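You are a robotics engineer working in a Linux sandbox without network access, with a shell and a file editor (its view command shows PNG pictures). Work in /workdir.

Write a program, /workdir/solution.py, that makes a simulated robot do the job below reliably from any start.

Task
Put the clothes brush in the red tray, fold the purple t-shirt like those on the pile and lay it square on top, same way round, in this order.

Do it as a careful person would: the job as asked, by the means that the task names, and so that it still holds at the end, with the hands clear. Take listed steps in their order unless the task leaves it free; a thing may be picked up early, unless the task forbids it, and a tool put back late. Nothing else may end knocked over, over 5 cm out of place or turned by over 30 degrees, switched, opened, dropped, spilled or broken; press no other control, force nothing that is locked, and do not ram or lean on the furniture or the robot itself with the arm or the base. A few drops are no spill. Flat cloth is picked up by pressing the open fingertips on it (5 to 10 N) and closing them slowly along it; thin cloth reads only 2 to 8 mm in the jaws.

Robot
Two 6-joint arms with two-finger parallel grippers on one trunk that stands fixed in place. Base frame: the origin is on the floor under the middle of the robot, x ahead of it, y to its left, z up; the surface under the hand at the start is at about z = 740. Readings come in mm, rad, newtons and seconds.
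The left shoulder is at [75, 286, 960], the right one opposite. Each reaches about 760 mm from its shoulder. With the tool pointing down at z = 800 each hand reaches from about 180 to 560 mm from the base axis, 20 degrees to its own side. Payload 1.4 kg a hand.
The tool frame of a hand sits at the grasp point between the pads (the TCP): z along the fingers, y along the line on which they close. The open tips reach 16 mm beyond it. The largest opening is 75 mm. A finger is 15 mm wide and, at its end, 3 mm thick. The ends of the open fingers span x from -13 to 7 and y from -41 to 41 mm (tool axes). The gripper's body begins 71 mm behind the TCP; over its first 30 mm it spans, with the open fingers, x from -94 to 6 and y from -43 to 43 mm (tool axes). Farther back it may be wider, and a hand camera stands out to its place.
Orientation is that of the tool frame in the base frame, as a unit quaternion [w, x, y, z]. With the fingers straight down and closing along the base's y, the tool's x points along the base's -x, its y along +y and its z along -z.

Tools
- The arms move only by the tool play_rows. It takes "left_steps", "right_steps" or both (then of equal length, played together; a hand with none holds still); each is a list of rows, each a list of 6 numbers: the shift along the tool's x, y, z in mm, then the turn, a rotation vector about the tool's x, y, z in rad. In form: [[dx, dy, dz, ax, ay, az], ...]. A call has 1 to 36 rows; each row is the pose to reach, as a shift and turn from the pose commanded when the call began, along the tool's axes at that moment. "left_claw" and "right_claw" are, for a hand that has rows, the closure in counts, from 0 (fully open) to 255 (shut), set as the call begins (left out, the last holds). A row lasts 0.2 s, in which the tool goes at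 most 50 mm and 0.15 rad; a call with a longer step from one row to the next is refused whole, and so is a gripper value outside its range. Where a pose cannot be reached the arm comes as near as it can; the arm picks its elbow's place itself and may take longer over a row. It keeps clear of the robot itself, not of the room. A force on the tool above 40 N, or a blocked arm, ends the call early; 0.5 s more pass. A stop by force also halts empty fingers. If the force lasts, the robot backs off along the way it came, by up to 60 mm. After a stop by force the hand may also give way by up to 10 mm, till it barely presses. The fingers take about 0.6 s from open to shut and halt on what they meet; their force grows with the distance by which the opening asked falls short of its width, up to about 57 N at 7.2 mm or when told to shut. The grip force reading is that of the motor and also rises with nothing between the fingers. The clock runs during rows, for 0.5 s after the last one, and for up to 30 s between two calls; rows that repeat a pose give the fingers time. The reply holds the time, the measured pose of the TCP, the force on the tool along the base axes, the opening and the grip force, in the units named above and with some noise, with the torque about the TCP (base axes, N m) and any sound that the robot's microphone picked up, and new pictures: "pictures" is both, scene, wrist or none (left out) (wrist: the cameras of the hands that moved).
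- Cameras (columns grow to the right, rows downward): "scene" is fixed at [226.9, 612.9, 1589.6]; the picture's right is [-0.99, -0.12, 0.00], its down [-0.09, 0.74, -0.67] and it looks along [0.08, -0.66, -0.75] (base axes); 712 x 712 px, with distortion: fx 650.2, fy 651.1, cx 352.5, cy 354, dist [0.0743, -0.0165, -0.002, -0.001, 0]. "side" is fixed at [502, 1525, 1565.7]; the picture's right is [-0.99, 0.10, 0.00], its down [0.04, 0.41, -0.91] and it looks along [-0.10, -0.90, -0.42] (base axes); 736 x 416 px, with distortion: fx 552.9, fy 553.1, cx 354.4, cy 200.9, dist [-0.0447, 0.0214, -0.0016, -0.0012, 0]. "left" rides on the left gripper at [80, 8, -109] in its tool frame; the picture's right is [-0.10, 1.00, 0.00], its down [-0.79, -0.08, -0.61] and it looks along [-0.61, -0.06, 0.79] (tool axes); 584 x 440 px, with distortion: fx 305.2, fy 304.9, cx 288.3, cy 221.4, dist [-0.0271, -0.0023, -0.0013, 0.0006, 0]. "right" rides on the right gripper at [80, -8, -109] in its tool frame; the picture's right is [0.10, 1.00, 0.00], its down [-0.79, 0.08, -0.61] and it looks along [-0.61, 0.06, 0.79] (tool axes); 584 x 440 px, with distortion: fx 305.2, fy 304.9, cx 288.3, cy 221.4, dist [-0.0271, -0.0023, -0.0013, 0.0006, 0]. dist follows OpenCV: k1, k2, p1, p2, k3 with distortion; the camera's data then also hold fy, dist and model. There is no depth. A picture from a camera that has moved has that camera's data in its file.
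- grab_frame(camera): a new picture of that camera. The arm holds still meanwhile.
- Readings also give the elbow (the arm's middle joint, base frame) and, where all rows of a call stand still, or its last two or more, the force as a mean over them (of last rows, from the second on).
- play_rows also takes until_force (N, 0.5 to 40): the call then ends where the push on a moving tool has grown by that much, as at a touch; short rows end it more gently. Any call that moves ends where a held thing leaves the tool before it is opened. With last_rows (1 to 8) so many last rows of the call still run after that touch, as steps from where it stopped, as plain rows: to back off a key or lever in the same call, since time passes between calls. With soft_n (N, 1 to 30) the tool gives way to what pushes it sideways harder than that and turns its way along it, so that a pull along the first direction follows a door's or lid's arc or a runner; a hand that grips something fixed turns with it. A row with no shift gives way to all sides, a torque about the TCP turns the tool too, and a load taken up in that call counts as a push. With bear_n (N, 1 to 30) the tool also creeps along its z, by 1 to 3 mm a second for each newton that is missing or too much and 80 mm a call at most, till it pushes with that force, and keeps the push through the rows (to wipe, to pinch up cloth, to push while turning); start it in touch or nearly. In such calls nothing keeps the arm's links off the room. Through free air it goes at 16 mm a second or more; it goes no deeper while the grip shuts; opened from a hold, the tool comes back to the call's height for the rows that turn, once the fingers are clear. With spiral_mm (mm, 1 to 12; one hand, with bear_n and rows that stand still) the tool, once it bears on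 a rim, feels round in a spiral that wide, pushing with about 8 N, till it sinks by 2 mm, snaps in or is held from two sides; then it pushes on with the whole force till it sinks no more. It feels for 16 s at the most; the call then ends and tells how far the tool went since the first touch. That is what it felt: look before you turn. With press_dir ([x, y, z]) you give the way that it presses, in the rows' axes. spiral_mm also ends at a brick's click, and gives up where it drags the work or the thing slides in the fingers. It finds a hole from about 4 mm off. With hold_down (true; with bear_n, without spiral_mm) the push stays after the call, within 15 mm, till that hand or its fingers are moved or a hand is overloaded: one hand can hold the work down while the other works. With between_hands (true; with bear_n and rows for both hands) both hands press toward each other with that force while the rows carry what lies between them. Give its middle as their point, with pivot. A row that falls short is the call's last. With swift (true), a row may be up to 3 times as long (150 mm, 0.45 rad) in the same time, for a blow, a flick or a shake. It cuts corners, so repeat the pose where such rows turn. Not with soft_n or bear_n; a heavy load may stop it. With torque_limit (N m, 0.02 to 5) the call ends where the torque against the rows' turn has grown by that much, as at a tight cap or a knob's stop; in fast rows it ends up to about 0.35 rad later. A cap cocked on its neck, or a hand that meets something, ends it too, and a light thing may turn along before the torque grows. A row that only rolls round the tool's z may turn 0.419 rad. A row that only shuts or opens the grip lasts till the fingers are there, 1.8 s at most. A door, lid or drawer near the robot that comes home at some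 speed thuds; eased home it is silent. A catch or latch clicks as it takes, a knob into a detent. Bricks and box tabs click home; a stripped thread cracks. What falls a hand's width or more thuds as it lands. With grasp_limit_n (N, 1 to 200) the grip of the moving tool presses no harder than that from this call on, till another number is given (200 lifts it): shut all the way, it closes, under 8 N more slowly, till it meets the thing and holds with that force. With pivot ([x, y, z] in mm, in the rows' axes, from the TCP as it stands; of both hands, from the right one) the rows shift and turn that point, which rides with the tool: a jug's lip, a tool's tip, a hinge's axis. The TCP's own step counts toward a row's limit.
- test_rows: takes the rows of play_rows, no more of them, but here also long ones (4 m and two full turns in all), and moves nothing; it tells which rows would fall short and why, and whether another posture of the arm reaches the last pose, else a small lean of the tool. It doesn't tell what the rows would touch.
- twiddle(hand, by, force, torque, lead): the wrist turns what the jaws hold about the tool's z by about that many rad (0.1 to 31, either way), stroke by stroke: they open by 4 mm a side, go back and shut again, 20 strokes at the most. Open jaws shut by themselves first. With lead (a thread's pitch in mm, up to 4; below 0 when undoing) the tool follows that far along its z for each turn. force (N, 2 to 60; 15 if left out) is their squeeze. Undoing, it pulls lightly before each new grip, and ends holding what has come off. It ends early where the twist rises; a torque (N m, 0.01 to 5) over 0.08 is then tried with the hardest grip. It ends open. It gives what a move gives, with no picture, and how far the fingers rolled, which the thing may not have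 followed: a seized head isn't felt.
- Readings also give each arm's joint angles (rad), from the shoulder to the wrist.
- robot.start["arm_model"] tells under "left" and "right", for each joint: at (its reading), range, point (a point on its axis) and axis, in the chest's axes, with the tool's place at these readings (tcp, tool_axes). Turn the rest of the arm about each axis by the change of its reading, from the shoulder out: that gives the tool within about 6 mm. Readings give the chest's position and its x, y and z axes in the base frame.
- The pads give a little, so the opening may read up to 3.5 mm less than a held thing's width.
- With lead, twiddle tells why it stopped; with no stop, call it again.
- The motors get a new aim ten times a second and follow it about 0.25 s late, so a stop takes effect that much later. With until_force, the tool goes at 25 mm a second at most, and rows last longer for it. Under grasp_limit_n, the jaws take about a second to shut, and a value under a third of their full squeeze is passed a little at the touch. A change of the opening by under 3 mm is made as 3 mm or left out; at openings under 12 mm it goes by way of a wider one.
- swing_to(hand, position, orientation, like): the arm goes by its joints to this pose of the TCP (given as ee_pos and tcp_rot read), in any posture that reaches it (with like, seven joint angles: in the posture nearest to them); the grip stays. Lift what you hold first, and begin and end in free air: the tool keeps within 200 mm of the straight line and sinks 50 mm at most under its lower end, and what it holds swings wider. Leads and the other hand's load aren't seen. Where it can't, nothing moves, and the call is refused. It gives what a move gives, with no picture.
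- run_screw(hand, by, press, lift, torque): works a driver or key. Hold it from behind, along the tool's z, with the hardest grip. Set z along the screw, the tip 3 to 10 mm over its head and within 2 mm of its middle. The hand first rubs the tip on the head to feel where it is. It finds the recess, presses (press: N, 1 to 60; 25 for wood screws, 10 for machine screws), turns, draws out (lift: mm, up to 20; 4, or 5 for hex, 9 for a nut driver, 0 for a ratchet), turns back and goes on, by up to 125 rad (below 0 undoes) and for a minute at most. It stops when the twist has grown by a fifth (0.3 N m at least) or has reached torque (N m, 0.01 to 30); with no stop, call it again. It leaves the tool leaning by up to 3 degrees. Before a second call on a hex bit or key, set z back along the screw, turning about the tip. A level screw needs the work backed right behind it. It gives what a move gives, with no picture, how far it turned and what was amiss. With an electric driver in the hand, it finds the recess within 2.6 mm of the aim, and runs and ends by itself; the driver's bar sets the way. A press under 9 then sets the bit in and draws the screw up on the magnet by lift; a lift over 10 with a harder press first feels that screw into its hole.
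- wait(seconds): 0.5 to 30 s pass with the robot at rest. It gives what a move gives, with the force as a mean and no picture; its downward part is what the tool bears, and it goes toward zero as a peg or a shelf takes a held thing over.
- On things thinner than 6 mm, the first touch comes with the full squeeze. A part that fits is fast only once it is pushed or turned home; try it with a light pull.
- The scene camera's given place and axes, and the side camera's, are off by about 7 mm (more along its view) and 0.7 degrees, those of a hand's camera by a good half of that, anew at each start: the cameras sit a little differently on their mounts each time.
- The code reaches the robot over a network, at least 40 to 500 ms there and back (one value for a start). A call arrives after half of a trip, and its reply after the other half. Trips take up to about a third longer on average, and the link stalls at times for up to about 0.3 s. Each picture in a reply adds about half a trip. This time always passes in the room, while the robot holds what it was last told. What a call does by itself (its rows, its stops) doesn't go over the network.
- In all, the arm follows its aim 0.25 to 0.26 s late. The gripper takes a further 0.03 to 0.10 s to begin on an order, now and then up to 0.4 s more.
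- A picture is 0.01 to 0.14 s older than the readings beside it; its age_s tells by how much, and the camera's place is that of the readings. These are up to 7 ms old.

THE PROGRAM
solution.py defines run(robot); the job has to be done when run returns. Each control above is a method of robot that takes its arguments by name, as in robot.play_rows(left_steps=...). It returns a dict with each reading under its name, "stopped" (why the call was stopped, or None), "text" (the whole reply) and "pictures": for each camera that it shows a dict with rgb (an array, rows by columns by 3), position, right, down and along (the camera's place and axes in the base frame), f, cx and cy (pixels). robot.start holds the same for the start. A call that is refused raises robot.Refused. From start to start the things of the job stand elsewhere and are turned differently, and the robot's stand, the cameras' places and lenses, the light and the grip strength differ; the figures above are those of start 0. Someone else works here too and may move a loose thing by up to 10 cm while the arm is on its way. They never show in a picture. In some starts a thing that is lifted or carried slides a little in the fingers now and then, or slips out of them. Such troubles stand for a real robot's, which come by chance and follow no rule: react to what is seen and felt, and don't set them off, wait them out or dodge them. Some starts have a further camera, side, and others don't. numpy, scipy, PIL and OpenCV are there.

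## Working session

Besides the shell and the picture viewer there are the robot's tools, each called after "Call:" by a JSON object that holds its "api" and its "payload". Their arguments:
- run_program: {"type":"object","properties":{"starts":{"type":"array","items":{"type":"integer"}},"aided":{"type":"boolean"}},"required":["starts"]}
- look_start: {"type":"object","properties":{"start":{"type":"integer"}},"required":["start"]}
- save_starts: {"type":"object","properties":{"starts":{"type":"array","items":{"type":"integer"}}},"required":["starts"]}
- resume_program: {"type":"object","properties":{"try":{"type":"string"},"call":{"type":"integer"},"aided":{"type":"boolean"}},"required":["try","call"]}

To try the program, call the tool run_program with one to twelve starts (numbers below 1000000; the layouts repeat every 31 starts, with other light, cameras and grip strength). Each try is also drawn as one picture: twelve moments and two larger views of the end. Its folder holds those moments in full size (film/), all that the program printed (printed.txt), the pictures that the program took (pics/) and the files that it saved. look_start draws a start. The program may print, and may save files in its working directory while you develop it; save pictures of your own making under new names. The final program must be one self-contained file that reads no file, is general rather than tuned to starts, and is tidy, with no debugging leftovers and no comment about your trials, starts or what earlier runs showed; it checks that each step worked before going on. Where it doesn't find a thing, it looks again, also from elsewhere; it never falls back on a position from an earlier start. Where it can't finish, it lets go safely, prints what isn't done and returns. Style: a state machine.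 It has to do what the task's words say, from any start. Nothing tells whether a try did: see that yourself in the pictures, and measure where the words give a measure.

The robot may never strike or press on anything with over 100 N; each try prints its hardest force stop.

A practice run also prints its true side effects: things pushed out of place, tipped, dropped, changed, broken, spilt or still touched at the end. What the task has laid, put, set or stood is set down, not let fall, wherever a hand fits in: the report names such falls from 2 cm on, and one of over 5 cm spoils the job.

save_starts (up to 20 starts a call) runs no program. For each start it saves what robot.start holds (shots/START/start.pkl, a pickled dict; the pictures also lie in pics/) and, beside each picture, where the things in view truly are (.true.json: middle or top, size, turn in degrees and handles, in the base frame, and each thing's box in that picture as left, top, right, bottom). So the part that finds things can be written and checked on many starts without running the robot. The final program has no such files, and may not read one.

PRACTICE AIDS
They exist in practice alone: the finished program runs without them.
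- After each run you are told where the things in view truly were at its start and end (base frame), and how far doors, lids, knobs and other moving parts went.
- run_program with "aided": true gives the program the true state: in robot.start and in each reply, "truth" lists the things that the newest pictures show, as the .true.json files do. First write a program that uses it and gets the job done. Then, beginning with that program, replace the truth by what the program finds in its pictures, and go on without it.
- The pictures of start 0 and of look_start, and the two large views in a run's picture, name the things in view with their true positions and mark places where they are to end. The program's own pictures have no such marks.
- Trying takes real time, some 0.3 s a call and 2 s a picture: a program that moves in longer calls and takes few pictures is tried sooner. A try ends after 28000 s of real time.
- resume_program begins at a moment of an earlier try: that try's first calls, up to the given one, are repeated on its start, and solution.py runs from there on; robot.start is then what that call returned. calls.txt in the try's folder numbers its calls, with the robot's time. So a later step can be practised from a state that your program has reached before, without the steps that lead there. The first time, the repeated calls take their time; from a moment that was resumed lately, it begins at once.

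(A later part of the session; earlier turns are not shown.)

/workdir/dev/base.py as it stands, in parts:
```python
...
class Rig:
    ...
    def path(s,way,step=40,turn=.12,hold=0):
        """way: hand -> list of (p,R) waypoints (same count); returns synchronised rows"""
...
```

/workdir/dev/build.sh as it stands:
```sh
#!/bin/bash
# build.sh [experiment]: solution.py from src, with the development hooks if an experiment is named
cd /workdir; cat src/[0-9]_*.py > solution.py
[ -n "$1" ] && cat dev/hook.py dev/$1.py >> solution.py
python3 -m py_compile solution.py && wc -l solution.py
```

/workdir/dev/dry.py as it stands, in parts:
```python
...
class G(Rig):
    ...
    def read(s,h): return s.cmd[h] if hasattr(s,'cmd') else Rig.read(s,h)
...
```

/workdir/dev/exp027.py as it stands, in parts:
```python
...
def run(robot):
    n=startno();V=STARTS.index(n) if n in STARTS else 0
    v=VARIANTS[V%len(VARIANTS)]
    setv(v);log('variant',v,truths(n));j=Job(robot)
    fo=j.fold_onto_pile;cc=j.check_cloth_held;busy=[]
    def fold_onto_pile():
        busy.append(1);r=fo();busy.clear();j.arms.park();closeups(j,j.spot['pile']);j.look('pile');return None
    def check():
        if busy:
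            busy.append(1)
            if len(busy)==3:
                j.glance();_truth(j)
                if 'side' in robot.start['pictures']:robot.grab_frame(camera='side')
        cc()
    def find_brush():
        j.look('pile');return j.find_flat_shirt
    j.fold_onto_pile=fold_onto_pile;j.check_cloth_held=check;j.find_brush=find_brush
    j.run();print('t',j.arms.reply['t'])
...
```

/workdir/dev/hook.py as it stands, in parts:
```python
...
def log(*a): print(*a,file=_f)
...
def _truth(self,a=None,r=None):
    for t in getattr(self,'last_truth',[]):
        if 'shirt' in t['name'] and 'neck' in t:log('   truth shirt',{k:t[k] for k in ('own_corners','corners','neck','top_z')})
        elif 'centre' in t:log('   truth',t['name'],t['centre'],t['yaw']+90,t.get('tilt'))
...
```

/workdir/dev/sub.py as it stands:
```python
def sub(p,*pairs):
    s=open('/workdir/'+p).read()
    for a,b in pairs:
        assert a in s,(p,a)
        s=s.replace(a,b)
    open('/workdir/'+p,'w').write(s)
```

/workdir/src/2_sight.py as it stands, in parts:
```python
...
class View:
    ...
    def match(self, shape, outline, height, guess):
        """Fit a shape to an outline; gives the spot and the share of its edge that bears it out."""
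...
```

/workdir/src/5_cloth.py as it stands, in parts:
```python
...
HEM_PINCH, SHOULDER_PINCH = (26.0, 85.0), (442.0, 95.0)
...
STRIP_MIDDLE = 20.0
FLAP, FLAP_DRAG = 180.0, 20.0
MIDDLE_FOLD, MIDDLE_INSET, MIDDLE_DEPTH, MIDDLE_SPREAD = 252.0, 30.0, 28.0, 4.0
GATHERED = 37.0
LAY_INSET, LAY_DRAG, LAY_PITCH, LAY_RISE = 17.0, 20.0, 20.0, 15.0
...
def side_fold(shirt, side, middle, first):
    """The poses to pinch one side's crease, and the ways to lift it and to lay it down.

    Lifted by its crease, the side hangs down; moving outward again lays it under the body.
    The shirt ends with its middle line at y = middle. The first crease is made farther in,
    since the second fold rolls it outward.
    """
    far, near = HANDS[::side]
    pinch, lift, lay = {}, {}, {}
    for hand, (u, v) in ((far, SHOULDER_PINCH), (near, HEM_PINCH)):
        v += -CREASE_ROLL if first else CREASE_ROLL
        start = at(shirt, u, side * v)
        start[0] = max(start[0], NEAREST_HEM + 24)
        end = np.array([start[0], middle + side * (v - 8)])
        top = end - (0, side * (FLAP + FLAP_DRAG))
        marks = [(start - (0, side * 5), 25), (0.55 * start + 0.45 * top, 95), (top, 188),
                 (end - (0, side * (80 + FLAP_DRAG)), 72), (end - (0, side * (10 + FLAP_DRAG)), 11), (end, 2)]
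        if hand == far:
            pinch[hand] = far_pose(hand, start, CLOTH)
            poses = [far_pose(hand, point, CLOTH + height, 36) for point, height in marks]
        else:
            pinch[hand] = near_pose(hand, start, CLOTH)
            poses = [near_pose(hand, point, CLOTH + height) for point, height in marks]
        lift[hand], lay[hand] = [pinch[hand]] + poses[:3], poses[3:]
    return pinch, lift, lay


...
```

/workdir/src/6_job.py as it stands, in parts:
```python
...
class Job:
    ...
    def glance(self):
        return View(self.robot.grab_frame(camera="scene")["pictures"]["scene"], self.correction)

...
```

View /workdir/view/a.png

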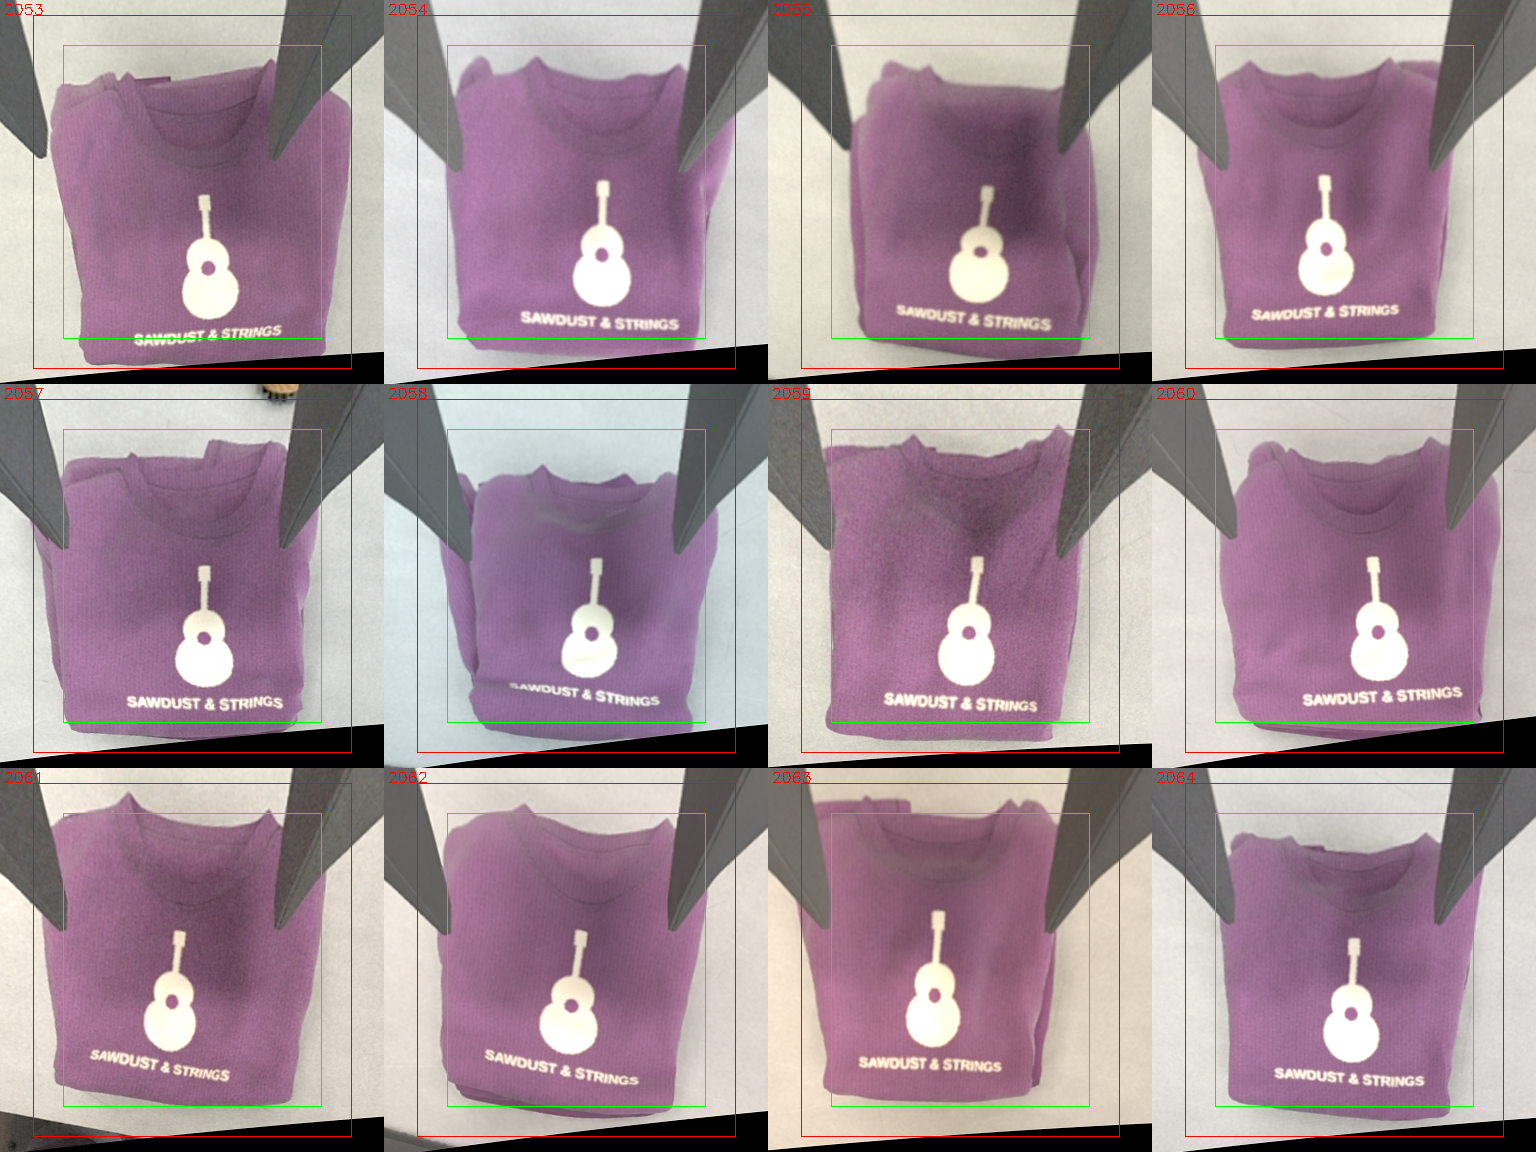

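```bash
cd /workdir; cat dev/at.py dev/zoom.py; F=""; for s in $(seq 2053 2064); do f=$(ls runs/027_start$s/pics/*side.png 2>/dev/null| sed -n 2p); F="$F $f"; done; echo $F; python3 dev/zoom.py view/a.png 4 380 190 400,-220,880 $F
```

```text
"""at.py run state k cam starts...: the first picture of that camera in the k-th (from 0) visit of a state; cam+n skips n"""
import sys,re,glob,json
r,state,k,cam=sys.argv[1:5];skip=int(cam.split('+')[1]) if '+' in cam else 0;cam=cam.split('+')[0]
for s in sys.argv[5:]:
    d=f'/workdir/runs/{r}_start{s}';ts=[float(t) for t in re.findall(r'STATE %s ([\d.]+)'%state,open(d+'/log.txt').read())]
    if len(ts)<=max(int(k),-int(k)-1):continue
    T=[float(l.split()[1]) for l in open(d+'/calls.txt') if 'grab_frame' in l];P=[f for f in sorted(glob.glob(d+'/pics/*.png')) if '/000_' not in f]
    F=[f for t,f in zip(T,P) if t>=ts[int(k)] and f.endswith(cam+'.png')]
    if len(F)>skip:print(F[skip])
"""zoom.py out cols size radius x,y,z|pile files: crops round a world point, enlarged"""
import sys,os,re,ast;sys.path.insert(0,'/workdir/dev')
from ortho import *
out,cols,S,R=sys.argv[1],int(sys.argv[2]),int(sys.argv[3]),float(sys.argv[4]);ims=[]
for f in sys.argv[6:]:
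    p=loadpic(f);w=sys.argv[5]
    if w=='home':
        from layouts import layout
        P=np.r_[layout(int(f.split('start')[1].split('/')[0]))['pile']['centre'][:2],785.]
    else:P=np.array(w.split(','),float)
    c=project(p,P);r=R*p['f']/((P-p['position'])@p['along']);k=S/(2*r)
    im=cv2.warpAffine(p['rgb'],np.array([[k,0,S/2-k*c[0]],[0,k,S*.4-k*c[1]]]),(S,int(S*.8)),flags=cv2.INTER_CUBIC)[...,::-1].astype(np.float32)
    im=(np.clip(im/max(np.percentile(im,90),1)*.85,0,1)**.75*255).astype(np.uint8).copy()
    cv2.putText(im,f.split('/')[-3]+' '+os.path.basename(f)[:-4],(3,14),0,.45,(0,0,255),1);ims.append(im)
while len(ims)%cols:ims.append(ims[0]*0)
cv2.imwrite(out,np.vstack([np.hstack(ims[i:i+cols]) for i in range(0,len(ims),cols)]))
runs/027_start2053/pics/080_side.png runs/027_start2054/pics/090_side.png runs/027_start2055/pics/082_side.png runs/027_start2056/pics/081_side.png runs/027_start2057/pics/089_side.png runs/027_start2058/pics/080_side.png runs/027_start2059/pics/082_side.png runs/027_start2060/pics/078_side.png runs/027_start2061/pics/088_side.png runs/027_start2062/pics/078_side.png runs/027_start2063/pics/112_side.png runs/027_start2064/pics/080_side.png
```

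View /workdir/view/a.png

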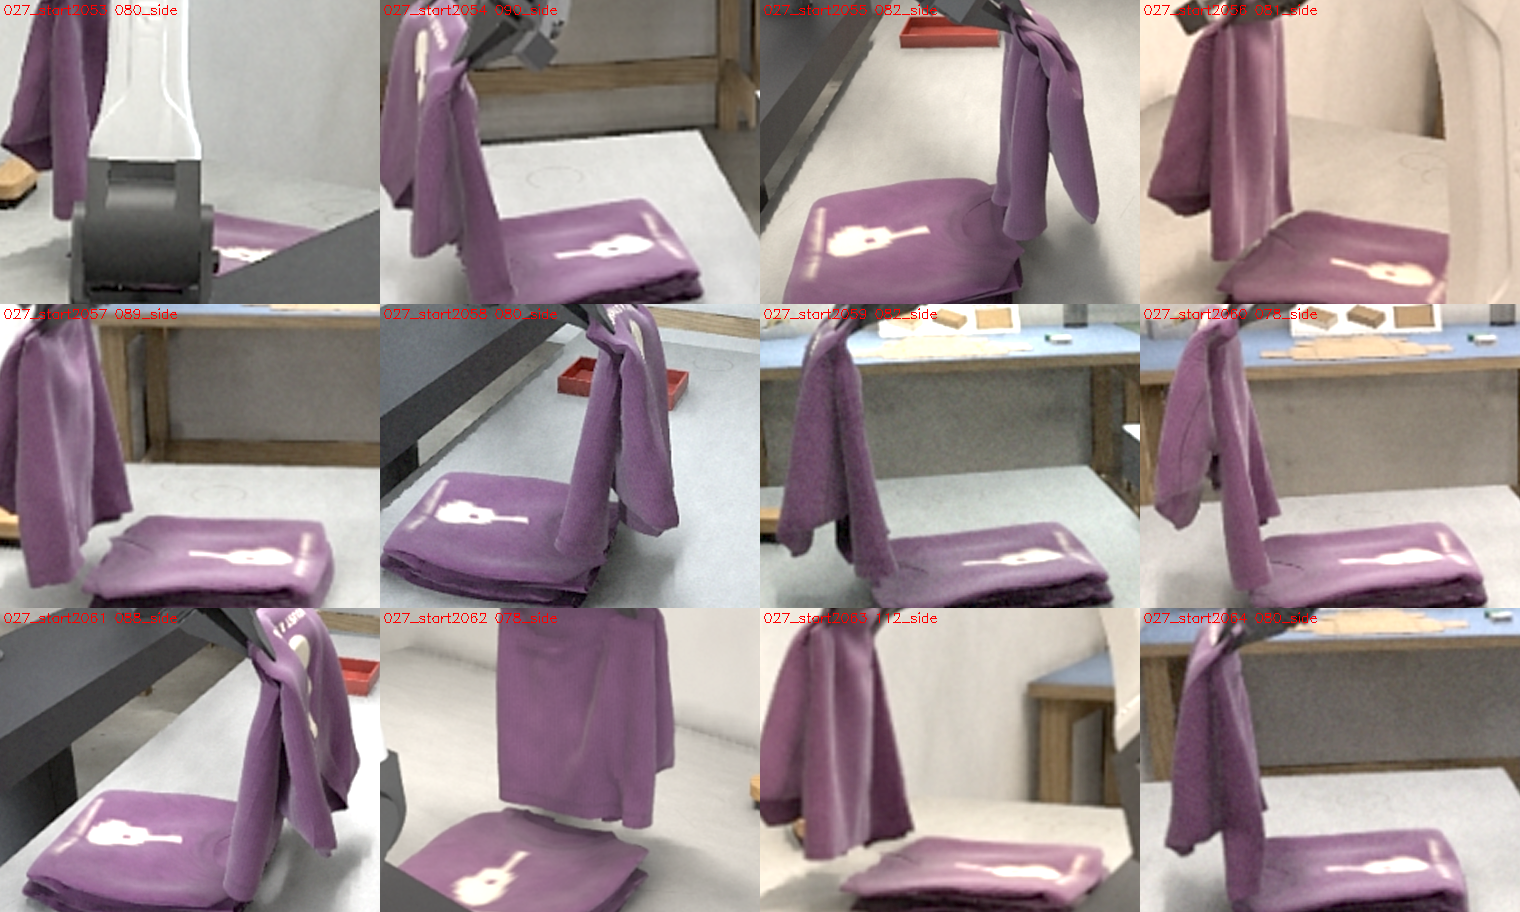

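```bash
cd /workdir; cat > dev/hang.py <<'EOF'
"""hang.py run: the shirt's own corners and neck in the frame of the two pinches, at each look during the half fold"""
import re,glob,ast,numpy as np,sys
f=lambda a:'%4d,%4d,%4d'%tuple(a)
for d in sorted(glob.glob(f'/workdir/runs/{sys.argv[1]}_start*')):
    L=open(d+'/log.txt').read();A=L.split('STATE fold_onto_pile')
    if len(A)<2:continue
    first=1 if len(sys.argv)<3 else int(sys.argv[2])
    P=A[-1].split('STATE')[0];tips={}
    for l in P.split('\n'):
        m=re.match(r'\s+(left|right) tip \[(.*?)\].* w ([\d.]+)',l)
        if m:tips[m[1]]=np.array(m[2].split(),float);w=float(m[3])
        m=re.match(r'\s+truth shirt (\{.*\})',l)
        if m and w<25:
            T=ast.literal_eval(m[1]);c=(tips['left']+tips['right'])/2;v=tips['left']-tips['right'];span=np.hypot(*v[:2]);dz=v[2];v=v[:2]/span;u=np.array([v[1],-v[0]])
            g=lambda p:((np.array(p[:2])-c[:2])@u,(np.array(p[:2])-c[:2])@v,p[2]-c[2])
            print(d[-4:],'z%4d span%4d dz%3d|'%(c[2],span,dz),' | '.join(f(g(p)) for p in T['own_corners']+[T['neck']]))
EOF
python3 dev/hang.py 025; python3 dev/hang.py 027
```

```text
2039 z1015 span 131 dz  4|   -2,  45,-239 |    7, -39,-228 |   -6,  14,-144 |   25, -37,-148 |   31,  -3,-202
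2039 z1013 span 134 dz  2|    9,  53,-244 |    7, -29,-229 |   -5,  19,-147 |   23, -28,-155 |   28,   0,-204
2039 z 808 span 126 dz  6|  229,  59, -24 |  208, -34, -19 |  134,  14, -19 |  152, -26,  -9 |  202,  -5, -14
2040 z1013 span 150 dz  1|   -6,  67,-222 |   -8, -73,-227 |    7,   4,-128 |   -9,  -2,-121 |   23,  -8,-182
2040 z1014 span 148 dz  0|    6,  65,-227 |    5, -80,-227 |   14,   1,-127 |   -5,  -6,-126 |   35, -16,-182
2040 z 807 span 147 dz  5|  217,  82,  -9 |  218, -91, -22 |  126,  13, -14 |  129,  -3, -20 |  196, -10, -19
2041 z1014 span 144 dz  2|    3,  90,-222 |  -20, -79,-223 |   16,  19,-138 |   -9,   0,-156 |   43,  17,-194
2041 z1013 span 142 dz  3|    3,  89,-224 |  -10, -85,-221 |    6,  20,-137 |  -10,   2,-159 |   30,  12,-195
2041 z 804 span 139 dz  3|  204, 107, -20 |  181,-147, -58 |  110,  12,  -8 |  152,  11,  -7 |  200,   8, -21
2042 z1015 span 140 dz  8|    1, 125,-236 |  -27, -25,-218 |  -15, -43,-134 |    0, -18,-123 |   41,  -9,-183
2042 z1011 span 131 dz  2|   -7, 116,-242 |  -15, -37,-218 |   -7, -59,-132 |    8, -24,-125 |   38, -20,-183
2042 z 809 span 131 dz 12|  202, 135, -49 |  199, -34, -19 |  122, -38, -15 |  124,  -7, -12 |  192,  10, -20
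2043 z1015 span 150 dz  3|  -19, 106,-229 |  -14, -56,-219 |    0, -11,-131 |   -4,  11,-150 |   30,   3,-187
2043 z1012 span 147 dz  4|   -3, 105,-230 |   -4, -63,-220 |    0, -15,-130 |    4,  10,-151 |   38,  -1,-185
2043 z 808 span 145 dz  9|  198, 120, -28 |  206, -73, -20 |  125, -10, -18 |  151,  18, -21 |  195,   1, -23
2044 z1014 span 143 dz  0|    1,  94,-227 |   12, -70,-233 |   12,  19,-127 |   -5, -10,-149 |   33,  10,-187
2044 z1014 span 144 dz  3|    1,  92,-229 |   10, -71,-231 |   12,  18,-125 |   -6, -10,-150 |   32,   6,-187
2044 z 811 span 142 dz  2|  206, 102, -26 |  210, -89, -18 |  122,  13, -18 |  141,  -4, -23 |  194,   6, -24
2045 z1013 span 148 dz  4|   13,  79,-225 |   12, -77,-231 |   19,  20,-139 |    9,   9,-164 |   41,  -8,-190
2045 z1014 span 147 dz  4|    9,  82,-230 |   14, -82,-229 |   18,  16,-139 |   10,  14,-170 |   32, -14,-191
2045 z 808 span 140 dz  4|  213,  98, -14 |  208, -96, -22 |  138,  23, -15 |  167,  28, -20 |  199, -14, -19
2046 z1013 span 158 dz  0|    1,  66,-223 |    4, -81,-227 |    2,  -5,-134 |   -9,   0,-131 |   26, -23,-182
2046 z1013 span 157 dz  1|    5,  62,-226 |    9, -88,-226 |    6, -11,-135 |   -4,  -4,-132 |   33, -28,-182
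2046 z 807 span 156 dz  4|  212,  83, -19 |  217, -94, -19 |  125,   1, -17 |  125,   0, -20 |  189, -19, -19
2047 z1015 span 141 dz  2|  -14,  81,-233 |    0, -75,-236 |  -12,  13,-134 |    6, -33,-134 |   24,   0,-194
2047 z1013 span 140 dz  2|   -4,  84,-235 |   10, -68,-236 |  -12,  15,-135 |    4, -30,-138 |   32,   1,-194
2047 z 805 span 139 dz -2|  216,  99,  -9 |  210, -77,  -2 |  120,  18, -19 |  137, -24, -16 |  194,   2, -15
2048 z1012 span 142 dz  0|   -2,  65,-231 |   -1, -67,-230 |   14,  20,-135 |   -3, -28,-134 |   29, -17,-190
2048 z1014 span 142 dz  6|    8,  71,-234 |   10, -66,-231 |   16,  20,-137 |    0, -24,-140 |   37, -17,-190
2048 z 808 span 138 dz  4|  217,  83, -22 |  206, -69, -11 |  131,  22, -11 |  133, -19, -21 |  195, -14, -16
2049 z1013 span 157 dz  0|   16,  75,-234 |   -1, -66,-233 |   14,  20,-133 |   -6, -13,-141 |   37,  -1,-195
2049 z1014 span 155 dz  5|   12,  86,-237 |   -5, -59,-234 |   15,  25,-135 |   -4,  -8,-145 |   34,   4,-198
2049 z 806 span 155 dz  0|  218,  89, -15 |  211, -74, -17 |  126,  22, -13 |  135,  -9, -20 |  198,  -2, -13
2050 z1014 span 151 dz  1|   -8, 122,-227 |   -5, -75,-230 |   11,  13,-126 |   -7, -16,-130 |   39,   8,-186
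2050 z1014 span 151 dz  3|   -4, 127,-230 |    1, -77,-230 |    8,  17,-124 |   -7, -12,-137 |   27,   4,-188
2050 z 805 span 146 dz  3|  204, 129, -63 |  209,-100, -10 |  121,  23, -14 |  130,  -9, -18 |  195,   2, -16
2053 z1013 span 141 dz  2|    1,  67,-214 |    5, -65,-228 |   -7,  23,-123 |   14, -27,-110 |   25,   1,-173
2054 z1013 span 127 dz  3|    9,  81,-240 |   12, -41,-225 |    0,  28,-157 |   17, -23,-144 |   32, -32,-194
2055 z1013 span 101 dz  1|   11,   8,-237 |    0,   0,-209 |   11,  25, -52 |   20, -70,-116 |   32, -36,-177
2056 z1013 span 122 dz  1|  -12,  14,-217 |   15, -50,-236 |   -2,  45,-131 |    0, -39,-143 |   18,  18,-187
2057 z1016 span 123 dz  4|   12, 115,-237 |    8, -31,-239 |    6,  28,-136 |   27, -39,-117 |   35, -18,-188
2058 z1016 span 117 dz  5|   11,  80,-235 |    0, -32,-223 |   21,  29,-145 |   32,  57,-127 |   11, -24,-197
2059 z1013 span 130 dz  1|    2,  57,-215 |    5, -44,-239 |    5,  23,-108 |   37,  60,-113 |   37,   0,-193
2060 z1015 span 123 dz  6|   13,  60,-239 |    5, -29,-227 |   13,  20,-155 |   25,  -4,-119 |   35,  -3,-176
2061 z1015 span 158 dz  1|    4,  60,-225 |  -13, -89,-234 |    4,   1,-131 |   11, -28,-155 |   34,  -6,-198
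2062 z1015 span 126 dz  4|    4,  25,-232 |    3, -45,-230 |   33,  56,-127 |    7, -13,-148 |   35,  -7,-194
2063 z1014 span 121 dz -1|    0,  30,-227 |    5, -60,-241 |    9,  15,-136 |   20,  21,-148 |   35,  18,-195
2064 z1015 span 119 dz  1|  -12,  89,-232 |    3, -36,-223 |   24,  34,-146 |   29,  64,-129 |   35, -10,-195
```

```bash
cd /workdir; ls dev; grep -h "^VARIANTS" -A3 dev/exp0{1,2}*.py | cut -c1-330 | head -50; for d in runs/025_start* runs/027_start*; do echo -n "${d: -4} "; awk '/STATE fold_onto_pile/{p=1} p&&/grip<pinch/{getline a; getline b; n=split(a,A," w "); m=split(b,B," w "); printf "%s | %s ; ", A[2], B[2]}' $d/log.txt; echo; done
```

```text
__pycache__
at.py
base.py
build.sh
clean_025.py
counter
crop.py
dry.py
exp010.py
exp015.py
exp017.py
exp018.py
exp021.py
exp022.py
exp023.py
exp027.py
fake.py
fold.py
fold2.py
hang.py
hook.py
kin.py
last.sh
layouts.py
logs.sh
mont.py
om.py
ortho.py
pileview.py
pk.sh
score.py
see.py
sides.py
stages.py
sub.py
summ.py
t_bias.py
t_brush.py
t_cal.py
t_cal2.py
t_col.py
t_find.py
t_frame.py
t_hand.py
t_ik.py
t_once.py
t_park.py
t_pile.py
t_pile2.py
t_probe.py
t_probe2.py
t_probe3.py
t_reach.py
t_slide.py
t_strip.py
t_tip.py
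t_tip2.py
t_tip3.py
tab.py
top.py
zoom.py
VARIANTS=[{},dict(MIDDLE_INSET=20),dict(MIDDLE_INSET=42),dict(MIDDLE_SPREAD=8)]
STARTS=[2015+k for k in range(12)]
--
VARIANTS=[{}]
STARTS=[]
--
VARIANTS=[P(74,88,20),P(74,88,0),P(64,88,20),P(64,88,0),P(70,80,20),P(70,80,0)]
STARTS=list(range(2053,2065))
2039 5.9 36.1 | 6.6 49.6 ; 
2040 6.2 47.4 | 5.9 45.3 ; 
2041 6.4 44.0 | 6.4 46.6 ; 
2042 6.4 39.7 | 5.4 41.8 ; 
2043 6.6 34.8 | 6.2 52.3 ; 
2044 7.4 38.1 | 5.8 46.9 ; 
2045 6.3 41.1 | 6.3 46.2 ; 
2046 6.2 47.8 | 6.2 43.2 ; 
2047 5.9 47.0 | 6.2 42.8 ; 
2048 6.7 45.8 | 6.9 36.6 ; 
2049 7.1 40.7 | 5.8 45.3 ; 
2050 6.4 45.0 | 6.0 34.7 ; 
2053 6.4 45.6 | 6.4 45.4 ; 
2054 6.2 34.7 | 6.3 31.6 ; 
2055 6.5 40.0 | 10.6 31.7 ; 
2056 7.6 41.5 | 6.4 47.1 ; 
2057 6.5 40.5 | 7.1 39.9 ; 
2058 6.7 41.3 | 6.7 42.5 ; 
2059 6.5 39.7 | 6.7 38.5 ; 
2060 6.6 37.0 | 5.6 34.2 ; 
2061 6.7 40.4 | 6.4 43.9 ; 
2062 6.5 44.0 | 6.6 43.5 ; 
2063 6.0 49.0 | 6.9 31.6 ; 
2064 6.5 49.6 | 6.7 35.5 ; 
```

```bash
cd /workdir; python3 - <<'EOF'
import sys;sys.path.insert(0,'dev')
from sub import sub
sub('src/5_cloth.py',
("""        top = end - (0, side * (FLAP + FLAP_DRAG))
        marks = [(start - (0, side * 5), 25), (0.55 * start + 0.45 * top, 95), (top, 188),
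                 (end - (0, side * (80 + FLAP_DRAG)), 72), (end - (0, side * (10 + FLAP_DRAG)), 11), (end, 2)]
""","""        lay_marks = [(end - (0, side * inward), height) for inward, height in (SLEEVE_LAY if hand == far else HEM_LAY)]
        top, height = lay_marks[0]
        marks = [(start - (0, side * 5), 25), (0.55 * start + 0.45 * top, height / 2)] + lay_marks
"""),
("FLAP, FLAP_DRAG = 180.0, 20.0\n","FLAP_DRAG = 20.0\nSLEEVE_LAY = ((200, 188), (100, 72), (30, 11), (0, 2))\nHEM_LAY = ((200, 188), (100, 72), (30, 11), (0, 2))\n"))
s=open('dev/exp027.py').read()
s=s[:s.index('def P(h')]
s=s.replace("    j.fold_onto_pile=","""    mv=j.arms.move
    def move(way,**k):
        if sys._getframe(1).f_code.co_name!='fold_side':return mv(way,**k)
        n=len(way['left'])
        for a,b in ([(0,n)] if k.get('hold') else [(i,i+1) for i in range(n)]):
            r=mv({h:p[a:b] for h,p in way.items()},**k);j.glance();_truth(j)
        return r
    if TRACE:j.arms.move=move
    j.fold_onto_pile=""")
s+='''TRACE=1
def P(h,s,hem,**k):return dict(HEM_PINCH=(26,h),SHOULDER_PINCH=(442,s),HEM_LAY=hem,LAY_DRAG=10,LAY_INSET=22,**k)
VARIANTS=[P(78,90,((200,188),(100,72),(30,11),(0,2))),P(78,90,((190,120),(100,66),(30,11),(0,2))),P(78,90,((140,112),(80,58),(30,11),(0,2)))]
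STARTS=list(range(2065,2074))
'''
open('dev/exp028.py','w').write(s)
EOF
dev/build.sh exp028; awk '/STATE fold_side/{n++} n==2' runs/027_start2063/log.txt | head -12 | cut -c1-250
```

```text
1334 solution.py
STATE fold_side 72.7 cpu 2.9
[30] move<travel<pinch<fold_side rows=22 t=78.2 real=11 stop=stopped in row 22 (right hand): the force on the tool passed its limit at 40 N (the readings are from after the stop); the commanded pose is now the measured one
    right tip [636.  -35.7 771.8] off [ 3.2 -2.9 11.6] lag [0. 0. 0.] rot [0. 0. 0.] F [-2.9, -0.7, -0.9] w 46.2 0.1
    left tip [219.  -42.1 764.4] off [2.2 3.5 6.7] lag [0. 0. 0.] rot [0. 0. 0.] F [-0.2, 0.1, -1.2] w 45.9 0.0
    > stopped in row 22 (right hand): the force on the tool passed its limit at 40 N (the readings are from after the stop); the commanded pose is now the measured one
TROUBLE fold_side the move was stopped: stopped in row 22 (right hand): the force on the tool passed its limit at 40 N (the readings are from after the stop); the commanded pose is now the measured one
STATE let_go 78.2 cpu 2.9
[31] move<rise<let_go<g rows=6 t=80.0 real=4 stop=None
    left tip [202.7 -11.5 893.2] off [-1.2 -1.  -1.2] lag [0. 0. 0.] rot [0. 0. 0.] F [-0.7, 1.0, -1.4] w 45.9 0.1
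    right tip [609.4 -49.5 904.6] off [5.2 0.7 2.9] lag [0. 0. 0.] rot [ 0.2 -0.4  0. ] F [7.5, 3.7, 1.3] w 46.2 0.0
[32] move<travel<park<let_go rows=24 t=85.4 real=6 stop=None
    left tip [ 83.9 572.2 903.6] off [ 0.1  0.5 -0.6] lag [0. 0. 0.] rot [-0.6 -0.4  0.2] F [0.5, 0.1, 0.2] w 45.9 0.1
```

Call:
{"api": "run_program", "payload": {"starts": [2065,2066,2067,2068,2069,2070,2071,2072,2073], "aided": true}}

```text
start 2065: the program ran to its end; ended at 140 s after 87 calls; force stops 0; side effects: tee pile was pushed out of place; picture: runs/028_start2065/film.png
truly, at the start (base frame, mm): clothes brush middle [617.0, -328.0, 757.0], turned -35.0 degrees; red tray top [315.0, 395.0, 744.0], turned -90.0 degrees; purple t-shirt middle [444.0, 60.0, 742.0], its own corners (two of the hem, then the upper outer ends) [[184.0, 242.0, 742.0], [184.0, -122.0, 743.0], [571.0, -215.0, 743.0], [571.0, 334.0, 743.0]], the middle of its top edge [668.0, 60.0, 742.0], 100% lying open; folded purple t-shirt middle [406.0, -351.0, 771.0], turned -85.0 degrees; folded purple t-shirt middle [406.0, -345.0, 750.0], turned -88.0 degrees; red tray middle [315.0, 395.0, 754.0], turned -90.0 degrees
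truly, at the end (base frame, mm): clothes brush middle [617.0, -328.0, 757.0], turned -35.0 degrees; red tray top [315.0, 395.0, 744.0], turned -90.0 degrees; purple t-shirt middle [366.0, -235.0, 796.0], its own corners (two of the hem, then the upper outer ends) [[460.0, -100.0, 778.0], [493.0, -258.0, 791.0], [417.0, -202.0, 788.0], [413.0, -247.0, 801.0]], the middle of its top edge [481.0, -220.0, 790.0], 28% lying open; red tray middle [315.0, 395.0, 754.0], turned -90.0 degrees
Not done: brush in the tray; shirt folded and laid square on the pile; pile back in its place
t 139.8

start 2066: the program ran to its end; ended at 196 s after 96 calls; force stops 0; side effects: tee pile was pushed out of place; picture: runs/028_start2066/film.png
truly, at the start (base frame, mm): clothes brush middle [637.0, -374.0, 757.0], turned 28.0 degrees; red tray top [365.0, 395.0, 744.0], turned -90.0 degrees; purple t-shirt middle [494.0, 60.0, 742.0], its own corners (two of the hem, then the upper outer ends) [[234.0, 242.0, 742.0], [234.0, -122.0, 743.0], [621.0, -215.0, 743.0], [621.0, 334.0, 743.0]], the middle of its top edge [718.0, 60.0, 742.0], 100% lying open; folded purple t-shirt middle [424.0, -367.0, 771.0], turned -82.0 degrees; folded purple t-shirt middle [424.0, -358.0, 750.0], turned -85.0 degrees; red tray middle [365.0, 395.0, 754.0], turned -90.0 degrees
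truly, at the end (base frame, mm): clothes brush middle [637.0, -374.0, 757.0], turned 28.0 degrees; red tray top [365.0, 395.0, 744.0], turned -90.0 degrees; purple t-shirt middle [390.0, -216.0, 794.0], its own corners (two of the hem, then the upper outer ends) [[512.0, -149.0, 785.0], [508.0, -220.0, 791.0], [466.0, -180.0, 793.0], [446.0, -253.0, 799.0]], the middle of its top edge [503.0, -209.0, 796.0], 26% lying open; red tray middle [365.0, 395.0, 754.0], turned -90.0 degrees
Not done: brush in the tray; shirt folded and laid square on the pile; pile back in its place
t 195.0

start 2067: the program ran to its end; ended at 151 s after 88 calls; force stops 0; side effects: tee pile was pushed out of place; picture: runs/028_start2067/film.png
truly, at the start (base frame, mm): clothes brush middle [645.0, -378.0, 757.0], turned 109.0 degrees; red tray top [315.0, 345.0, 744.0], turned -90.0 degrees; purple t-shirt middle [444.0, 10.0, 742.0], its own corners (two of the hem, then the upper outer ends) [[184.0, 192.0, 742.0], [184.0, -172.0, 743.0], [571.0, -265.0, 743.0], [571.0, 284.0, 743.0]], the middle of its top edge [668.0, 10.0, 742.0], 100% lying open; folded purple t-shirt middle [323.0, -406.0, 771.0], turned -87.0 degrees; folded purple t-shirt middle [321.0, -401.0, 750.0], turned -90.0 degrees; red tray middle [315.0, 345.0, 754.0], turned -90.0 degrees
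truly, at the end (base frame, mm): clothes brush middle [645.0, -378.0, 757.0], turned 109.0 degrees; red tray top [315.0, 345.0, 744.0], turned -90.0 degrees; purple t-shirt middle [320.0, -224.0, 794.0], its own corners (two of the hem, then the upper outer ends) [[431.0, -133.0, 793.0], [466.0, -288.0, 787.0], [371.0, -185.0, 792.0], [368.0, -216.0, 790.0]], the middle of its top edge [427.0, -202.0, 798.0], 28% lying open; red tray middle [315.0, 345.0, 754.0], turned -90.0 degrees
Not done: brush in the tray; shirt folded and laid square on the pile; pile back in its place
t 150.8

start 2068: the program ran to its end; ended at 180 s after 96 calls; force stops 0; side effects: tee pile was pushed out of place; picture: runs/028_start2068/film.png
truly, at the start (base frame, mm): clothes brush middle [694.0, -274.0, 757.0], turned -179.0 degrees; red tray top [365.0, 395.0, 744.0], turned -90.0 degrees; purple t-shirt middle [494.0, 60.0, 742.0], its own corners (two of the hem, then the upper outer ends) [[234.0, 242.0, 742.0], [234.0, -122.0, 743.0], [621.0, -215.0, 743.0], [621.0, 334.0, 743.0]], the middle of its top edge [718.0, 60.0, 742.0], 100% lying open; folded purple t-shirt middle [377.0, -351.0, 771.0], turned -93.0 degrees; folded purple t-shirt middle [375.0, -351.0, 750.0], turned -96.0 degrees; red tray middle [365.0, 395.0, 754.0], turned -90.0 degrees
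truly, at the end (base frame, mm): clothes brush middle [694.0, -274.0, 757.0], turned -179.0 degrees; red tray top [365.0, 395.0, 744.0], turned -90.0 degrees; purple t-shirt middle [371.0, -201.0, 794.0], its own corners (two of the hem, then the upper outer ends) [[494.0, -105.0, 795.0], [506.0, -261.0, 787.0], [421.0, -162.0, 786.0], [429.0, -213.0, 793.0]], the middle of its top edge [482.0, -220.0, 793.0], 27% lying open; red tray middle [365.0, 395.0, 754.0], turned -90.0 degrees
Not done: brush in the tray; shirt folded and laid square on the pile; pile back in its place
t 179.2

start 2069: the program ran to its end; ended at 147 s after 87 calls; force stops 0; side effects: tee pile was pushed out of place; picture: runs/028_start2069/film.png
truly, at the start (base frame, mm): clothes brush middle [625.0, -340.0, 757.0], turned 141.0 degrees; red tray top [315.0, 345.0, 744.0], turned -90.0 degrees; purple t-shirt middle [444.0, 10.0, 742.0], its own corners (two of the hem, then the upper outer ends) [[184.0, 192.0, 742.0], [184.0, -172.0, 743.0], [571.0, -265.0, 743.0], [571.0, 284.0, 743.0]], the middle of its top edge [668.0, 10.0, 742.0], 100% lying open; folded purple t-shirt middle [335.0, -364.0, 771.0], turned -81.0 degrees; folded purple t-shirt middle [335.0, -354.0, 750.0], turned -83.0 degrees; red tray middle [315.0, 345.0, 754.0], turned -90.0 degrees
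truly, at the end (base frame, mm): clothes brush middle [625.0, -340.0, 757.0], turned 141.0 degrees; red tray top [315.0, 345.0, 744.0], turned -90.0 degrees; purple t-shirt middle [332.0, -205.0, 794.0], its own corners (two of the hem, then the upper outer ends) [[458.0, -113.0, 787.0], [452.0, -274.0, 792.0], [388.0, -170.0, 795.0], [383.0, -243.0, 791.0]], the middle of its top edge [444.0, -200.0, 789.0], 27% lying open; red tray middle [315.0, 345.0, 754.0], turned -90.0 degrees; folded purple t-shirt middle [343.0, -207.0, 771.0], turned -83.0 degrees; folded purple t-shirt middle [343.0, -205.0, 750.0], turned -85.0 degrees
Not done: brush in the tray; shirt folded and laid square on the pile; pile back in its place
t 146.9

start 2070: the program ran to its end; ended at 165 s after 95 calls; force stops 0; side effects: tee pile was pushed out of place; picture: runs/028_start2070/film.png
truly, at the start (base frame, mm): clothes brush middle [668.0, -212.0, 757.0], turned 177.0 degrees; red tray top [365.0, 445.0, 744.0], turned -90.0 degrees; purple t-shirt middle [494.0, 110.0, 742.0], its own corners (two of the hem, then the upper outer ends) [[234.0, 292.0, 742.0], [234.0, -72.0, 743.0], [621.0, -165.0, 743.0], [621.0, 384.0, 743.0]], the middle of its top edge [718.0, 110.0, 742.0], 100% lying open; folded purple t-shirt middle [378.0, -277.0, 771.0], turned -99.0 degrees; folded purple t-shirt middle [376.0, -280.0, 750.0], turned -101.0 degrees; red tray middle [365.0, 445.0, 754.0], turned -90.0 degrees
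truly, at the end (base frame, mm): clothes brush middle [668.0, -212.0, 757.0], turned 177.0 degrees; red tray top [365.0, 445.0, 744.0], turned -90.0 degrees; purple t-shirt middle [369.0, -201.0, 796.0], its own corners (two of the hem, then the upper outer ends) [[498.0, -114.0, 772.0], [479.0, -240.0, 787.0], [437.0, -168.0, 798.0], [441.0, -224.0, 803.0]], the middle of its top edge [478.0, -208.0, 788.0], 26% lying open; red tray middle [365.0, 445.0, 754.0], turned -90.0 degrees
Not done: brush in the tray; shirt folded and laid square on the pile; pile back in its place
t 164.5

start 2071: the program ran to its end; ended at 156 s after 87 calls; force stops 0; side effects: tee pile was pushed out of place; picture: runs/028_start2071/film.png
truly, at the start (base frame, mm): clothes brush middle [741.0, -464.0, 757.0], turned 170.0 degrees; red tray top [315.0, 295.0, 744.0], turned -90.0 degrees; purple t-shirt middle [444.0, -40.0, 742.0], its own corners (two of the hem, then the upper outer ends) [[184.0, 142.0, 742.0], [184.0, -222.0, 743.0], [571.0, -315.0, 743.0], [571.0, 234.0, 743.0]], the middle of its top edge [668.0, -40.0, 742.0], 100% lying open; folded purple t-shirt middle [350.0, -478.0, 771.0], turned -116.0 degrees; folded purple t-shirt middle [349.0, -469.0, 750.0], turned -119.0 degrees; red tray middle [315.0, 295.0, 754.0], turned -90.0 degrees
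truly, at the end (base frame, mm): clothes brush middle [741.0, -464.0, 757.0], turned 170.0 degrees; red tray top [315.0, 295.0, 744.0], turned -90.0 degrees; purple t-shirt middle [378.0, -211.0, 794.0], its own corners (two of the hem, then the upper outer ends) [[499.0, -119.0, 792.0], [517.0, -271.0, 777.0], [426.0, -161.0, 795.0], [439.0, -221.0, 787.0]], the middle of its top edge [487.0, -216.0, 791.0], 27% lying open; red tray middle [315.0, 295.0, 754.0], turned -90.0 degrees
Not done: brush in the tray; shirt folded and laid square on the pile; pile back in its place
t 155.6

start 2072: the program ran to its end; ended at 150 s after 87 calls; force stops 0; side effects: tee pile was pushed out of place; picture: runs/028_start2072/film.png
truly, at the start (base frame, mm): clothes brush middle [693.0, -445.0, 757.0], turned 32.0 degrees; red tray top [315.0, 295.0, 744.0], turned -90.0 degrees; purple t-shirt middle [444.0, -40.0, 742.0], its own corners (two of the hem, then the upper outer ends) [[184.0, 142.0, 742.0], [184.0, -222.0, 743.0], [571.0, -315.0, 743.0], [571.0, 234.0, 743.0]], the middle of its top edge [668.0, -40.0, 742.0], 100% lying open; folded purple t-shirt middle [324.0, -458.0, 771.0], turned -86.0 degrees; folded purple t-shirt middle [324.0, -452.0, 750.0], turned -89.0 degrees; red tray middle [315.0, 295.0, 754.0], turned -90.0 degrees
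truly, at the end (base frame, mm): clothes brush middle [693.0, -445.0, 757.0], turned 32.0 degrees; red tray top [315.0, 295.0, 744.0], turned -90.0 degrees; purple t-shirt middle [331.0, -229.0, 795.0], its own corners (two of the hem, then the upper outer ends) [[446.0, -128.0, 792.0], [463.0, -285.0, 787.0], [386.0, -183.0, 797.0], [381.0, -257.0, 788.0]], the middle of its top edge [445.0, -234.0, 790.0], 27% lying open; red tray middle [315.0, 295.0, 754.0], turned -90.0 degrees
Not done: brush in the tray; shirt folded and laid square on the pile; pile back in its place
t 149.5

start 2073: the program ran to its end; ended at 138 s after 87 calls; force stops 0; side effects: tee pile was pushed out of place; picture: runs/028_start2073/film.png
truly, at the start (base frame, mm): clothes brush middle [686.0, -220.0, 757.0], turned -138.0 degrees; red tray top [315.0, 445.0, 744.0], turned -90.0 degrees; purple t-shirt middle [444.0, 110.0, 742.0], its own corners (two of the hem, then the upper outer ends) [[184.0, 292.0, 742.0], [184.0, -72.0, 743.0], [571.0, -164.0, 743.0], [571.0, 384.0, 743.0]], the middle of its top edge [668.0, 110.0, 742.0], 100% lying open; folded purple t-shirt middle [368.0, -321.0, 771.0], turned -92.0 degrees; folded purple t-shirt middle [366.0, -320.0, 750.0], turned -95.0 degrees; red tray middle [315.0, 445.0, 754.0], turned -90.0 degrees
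truly, at the end (base frame, mm): clothes brush middle [686.0, -220.0, 757.0], turned -138.0 degrees; red tray top [315.0, 445.0, 744.0], turned -90.0 degrees; purple t-shirt middle [367.0, -220.0, 796.0], its own corners (two of the hem, then the upper outer ends) [[495.0, -111.0, 794.0], [459.0, -245.0, 805.0], [426.0, -197.0, 787.0], [446.0, -228.0, 792.0]], the middle of its top edge [475.0, -218.0, 787.0], 27% lying open; red tray middle [315.0, 445.0, 754.0], turned -90.0 degrees
Not done: brush in the tray; shirt folded and laid square on the pile; pile back in its place
t 137.4
```

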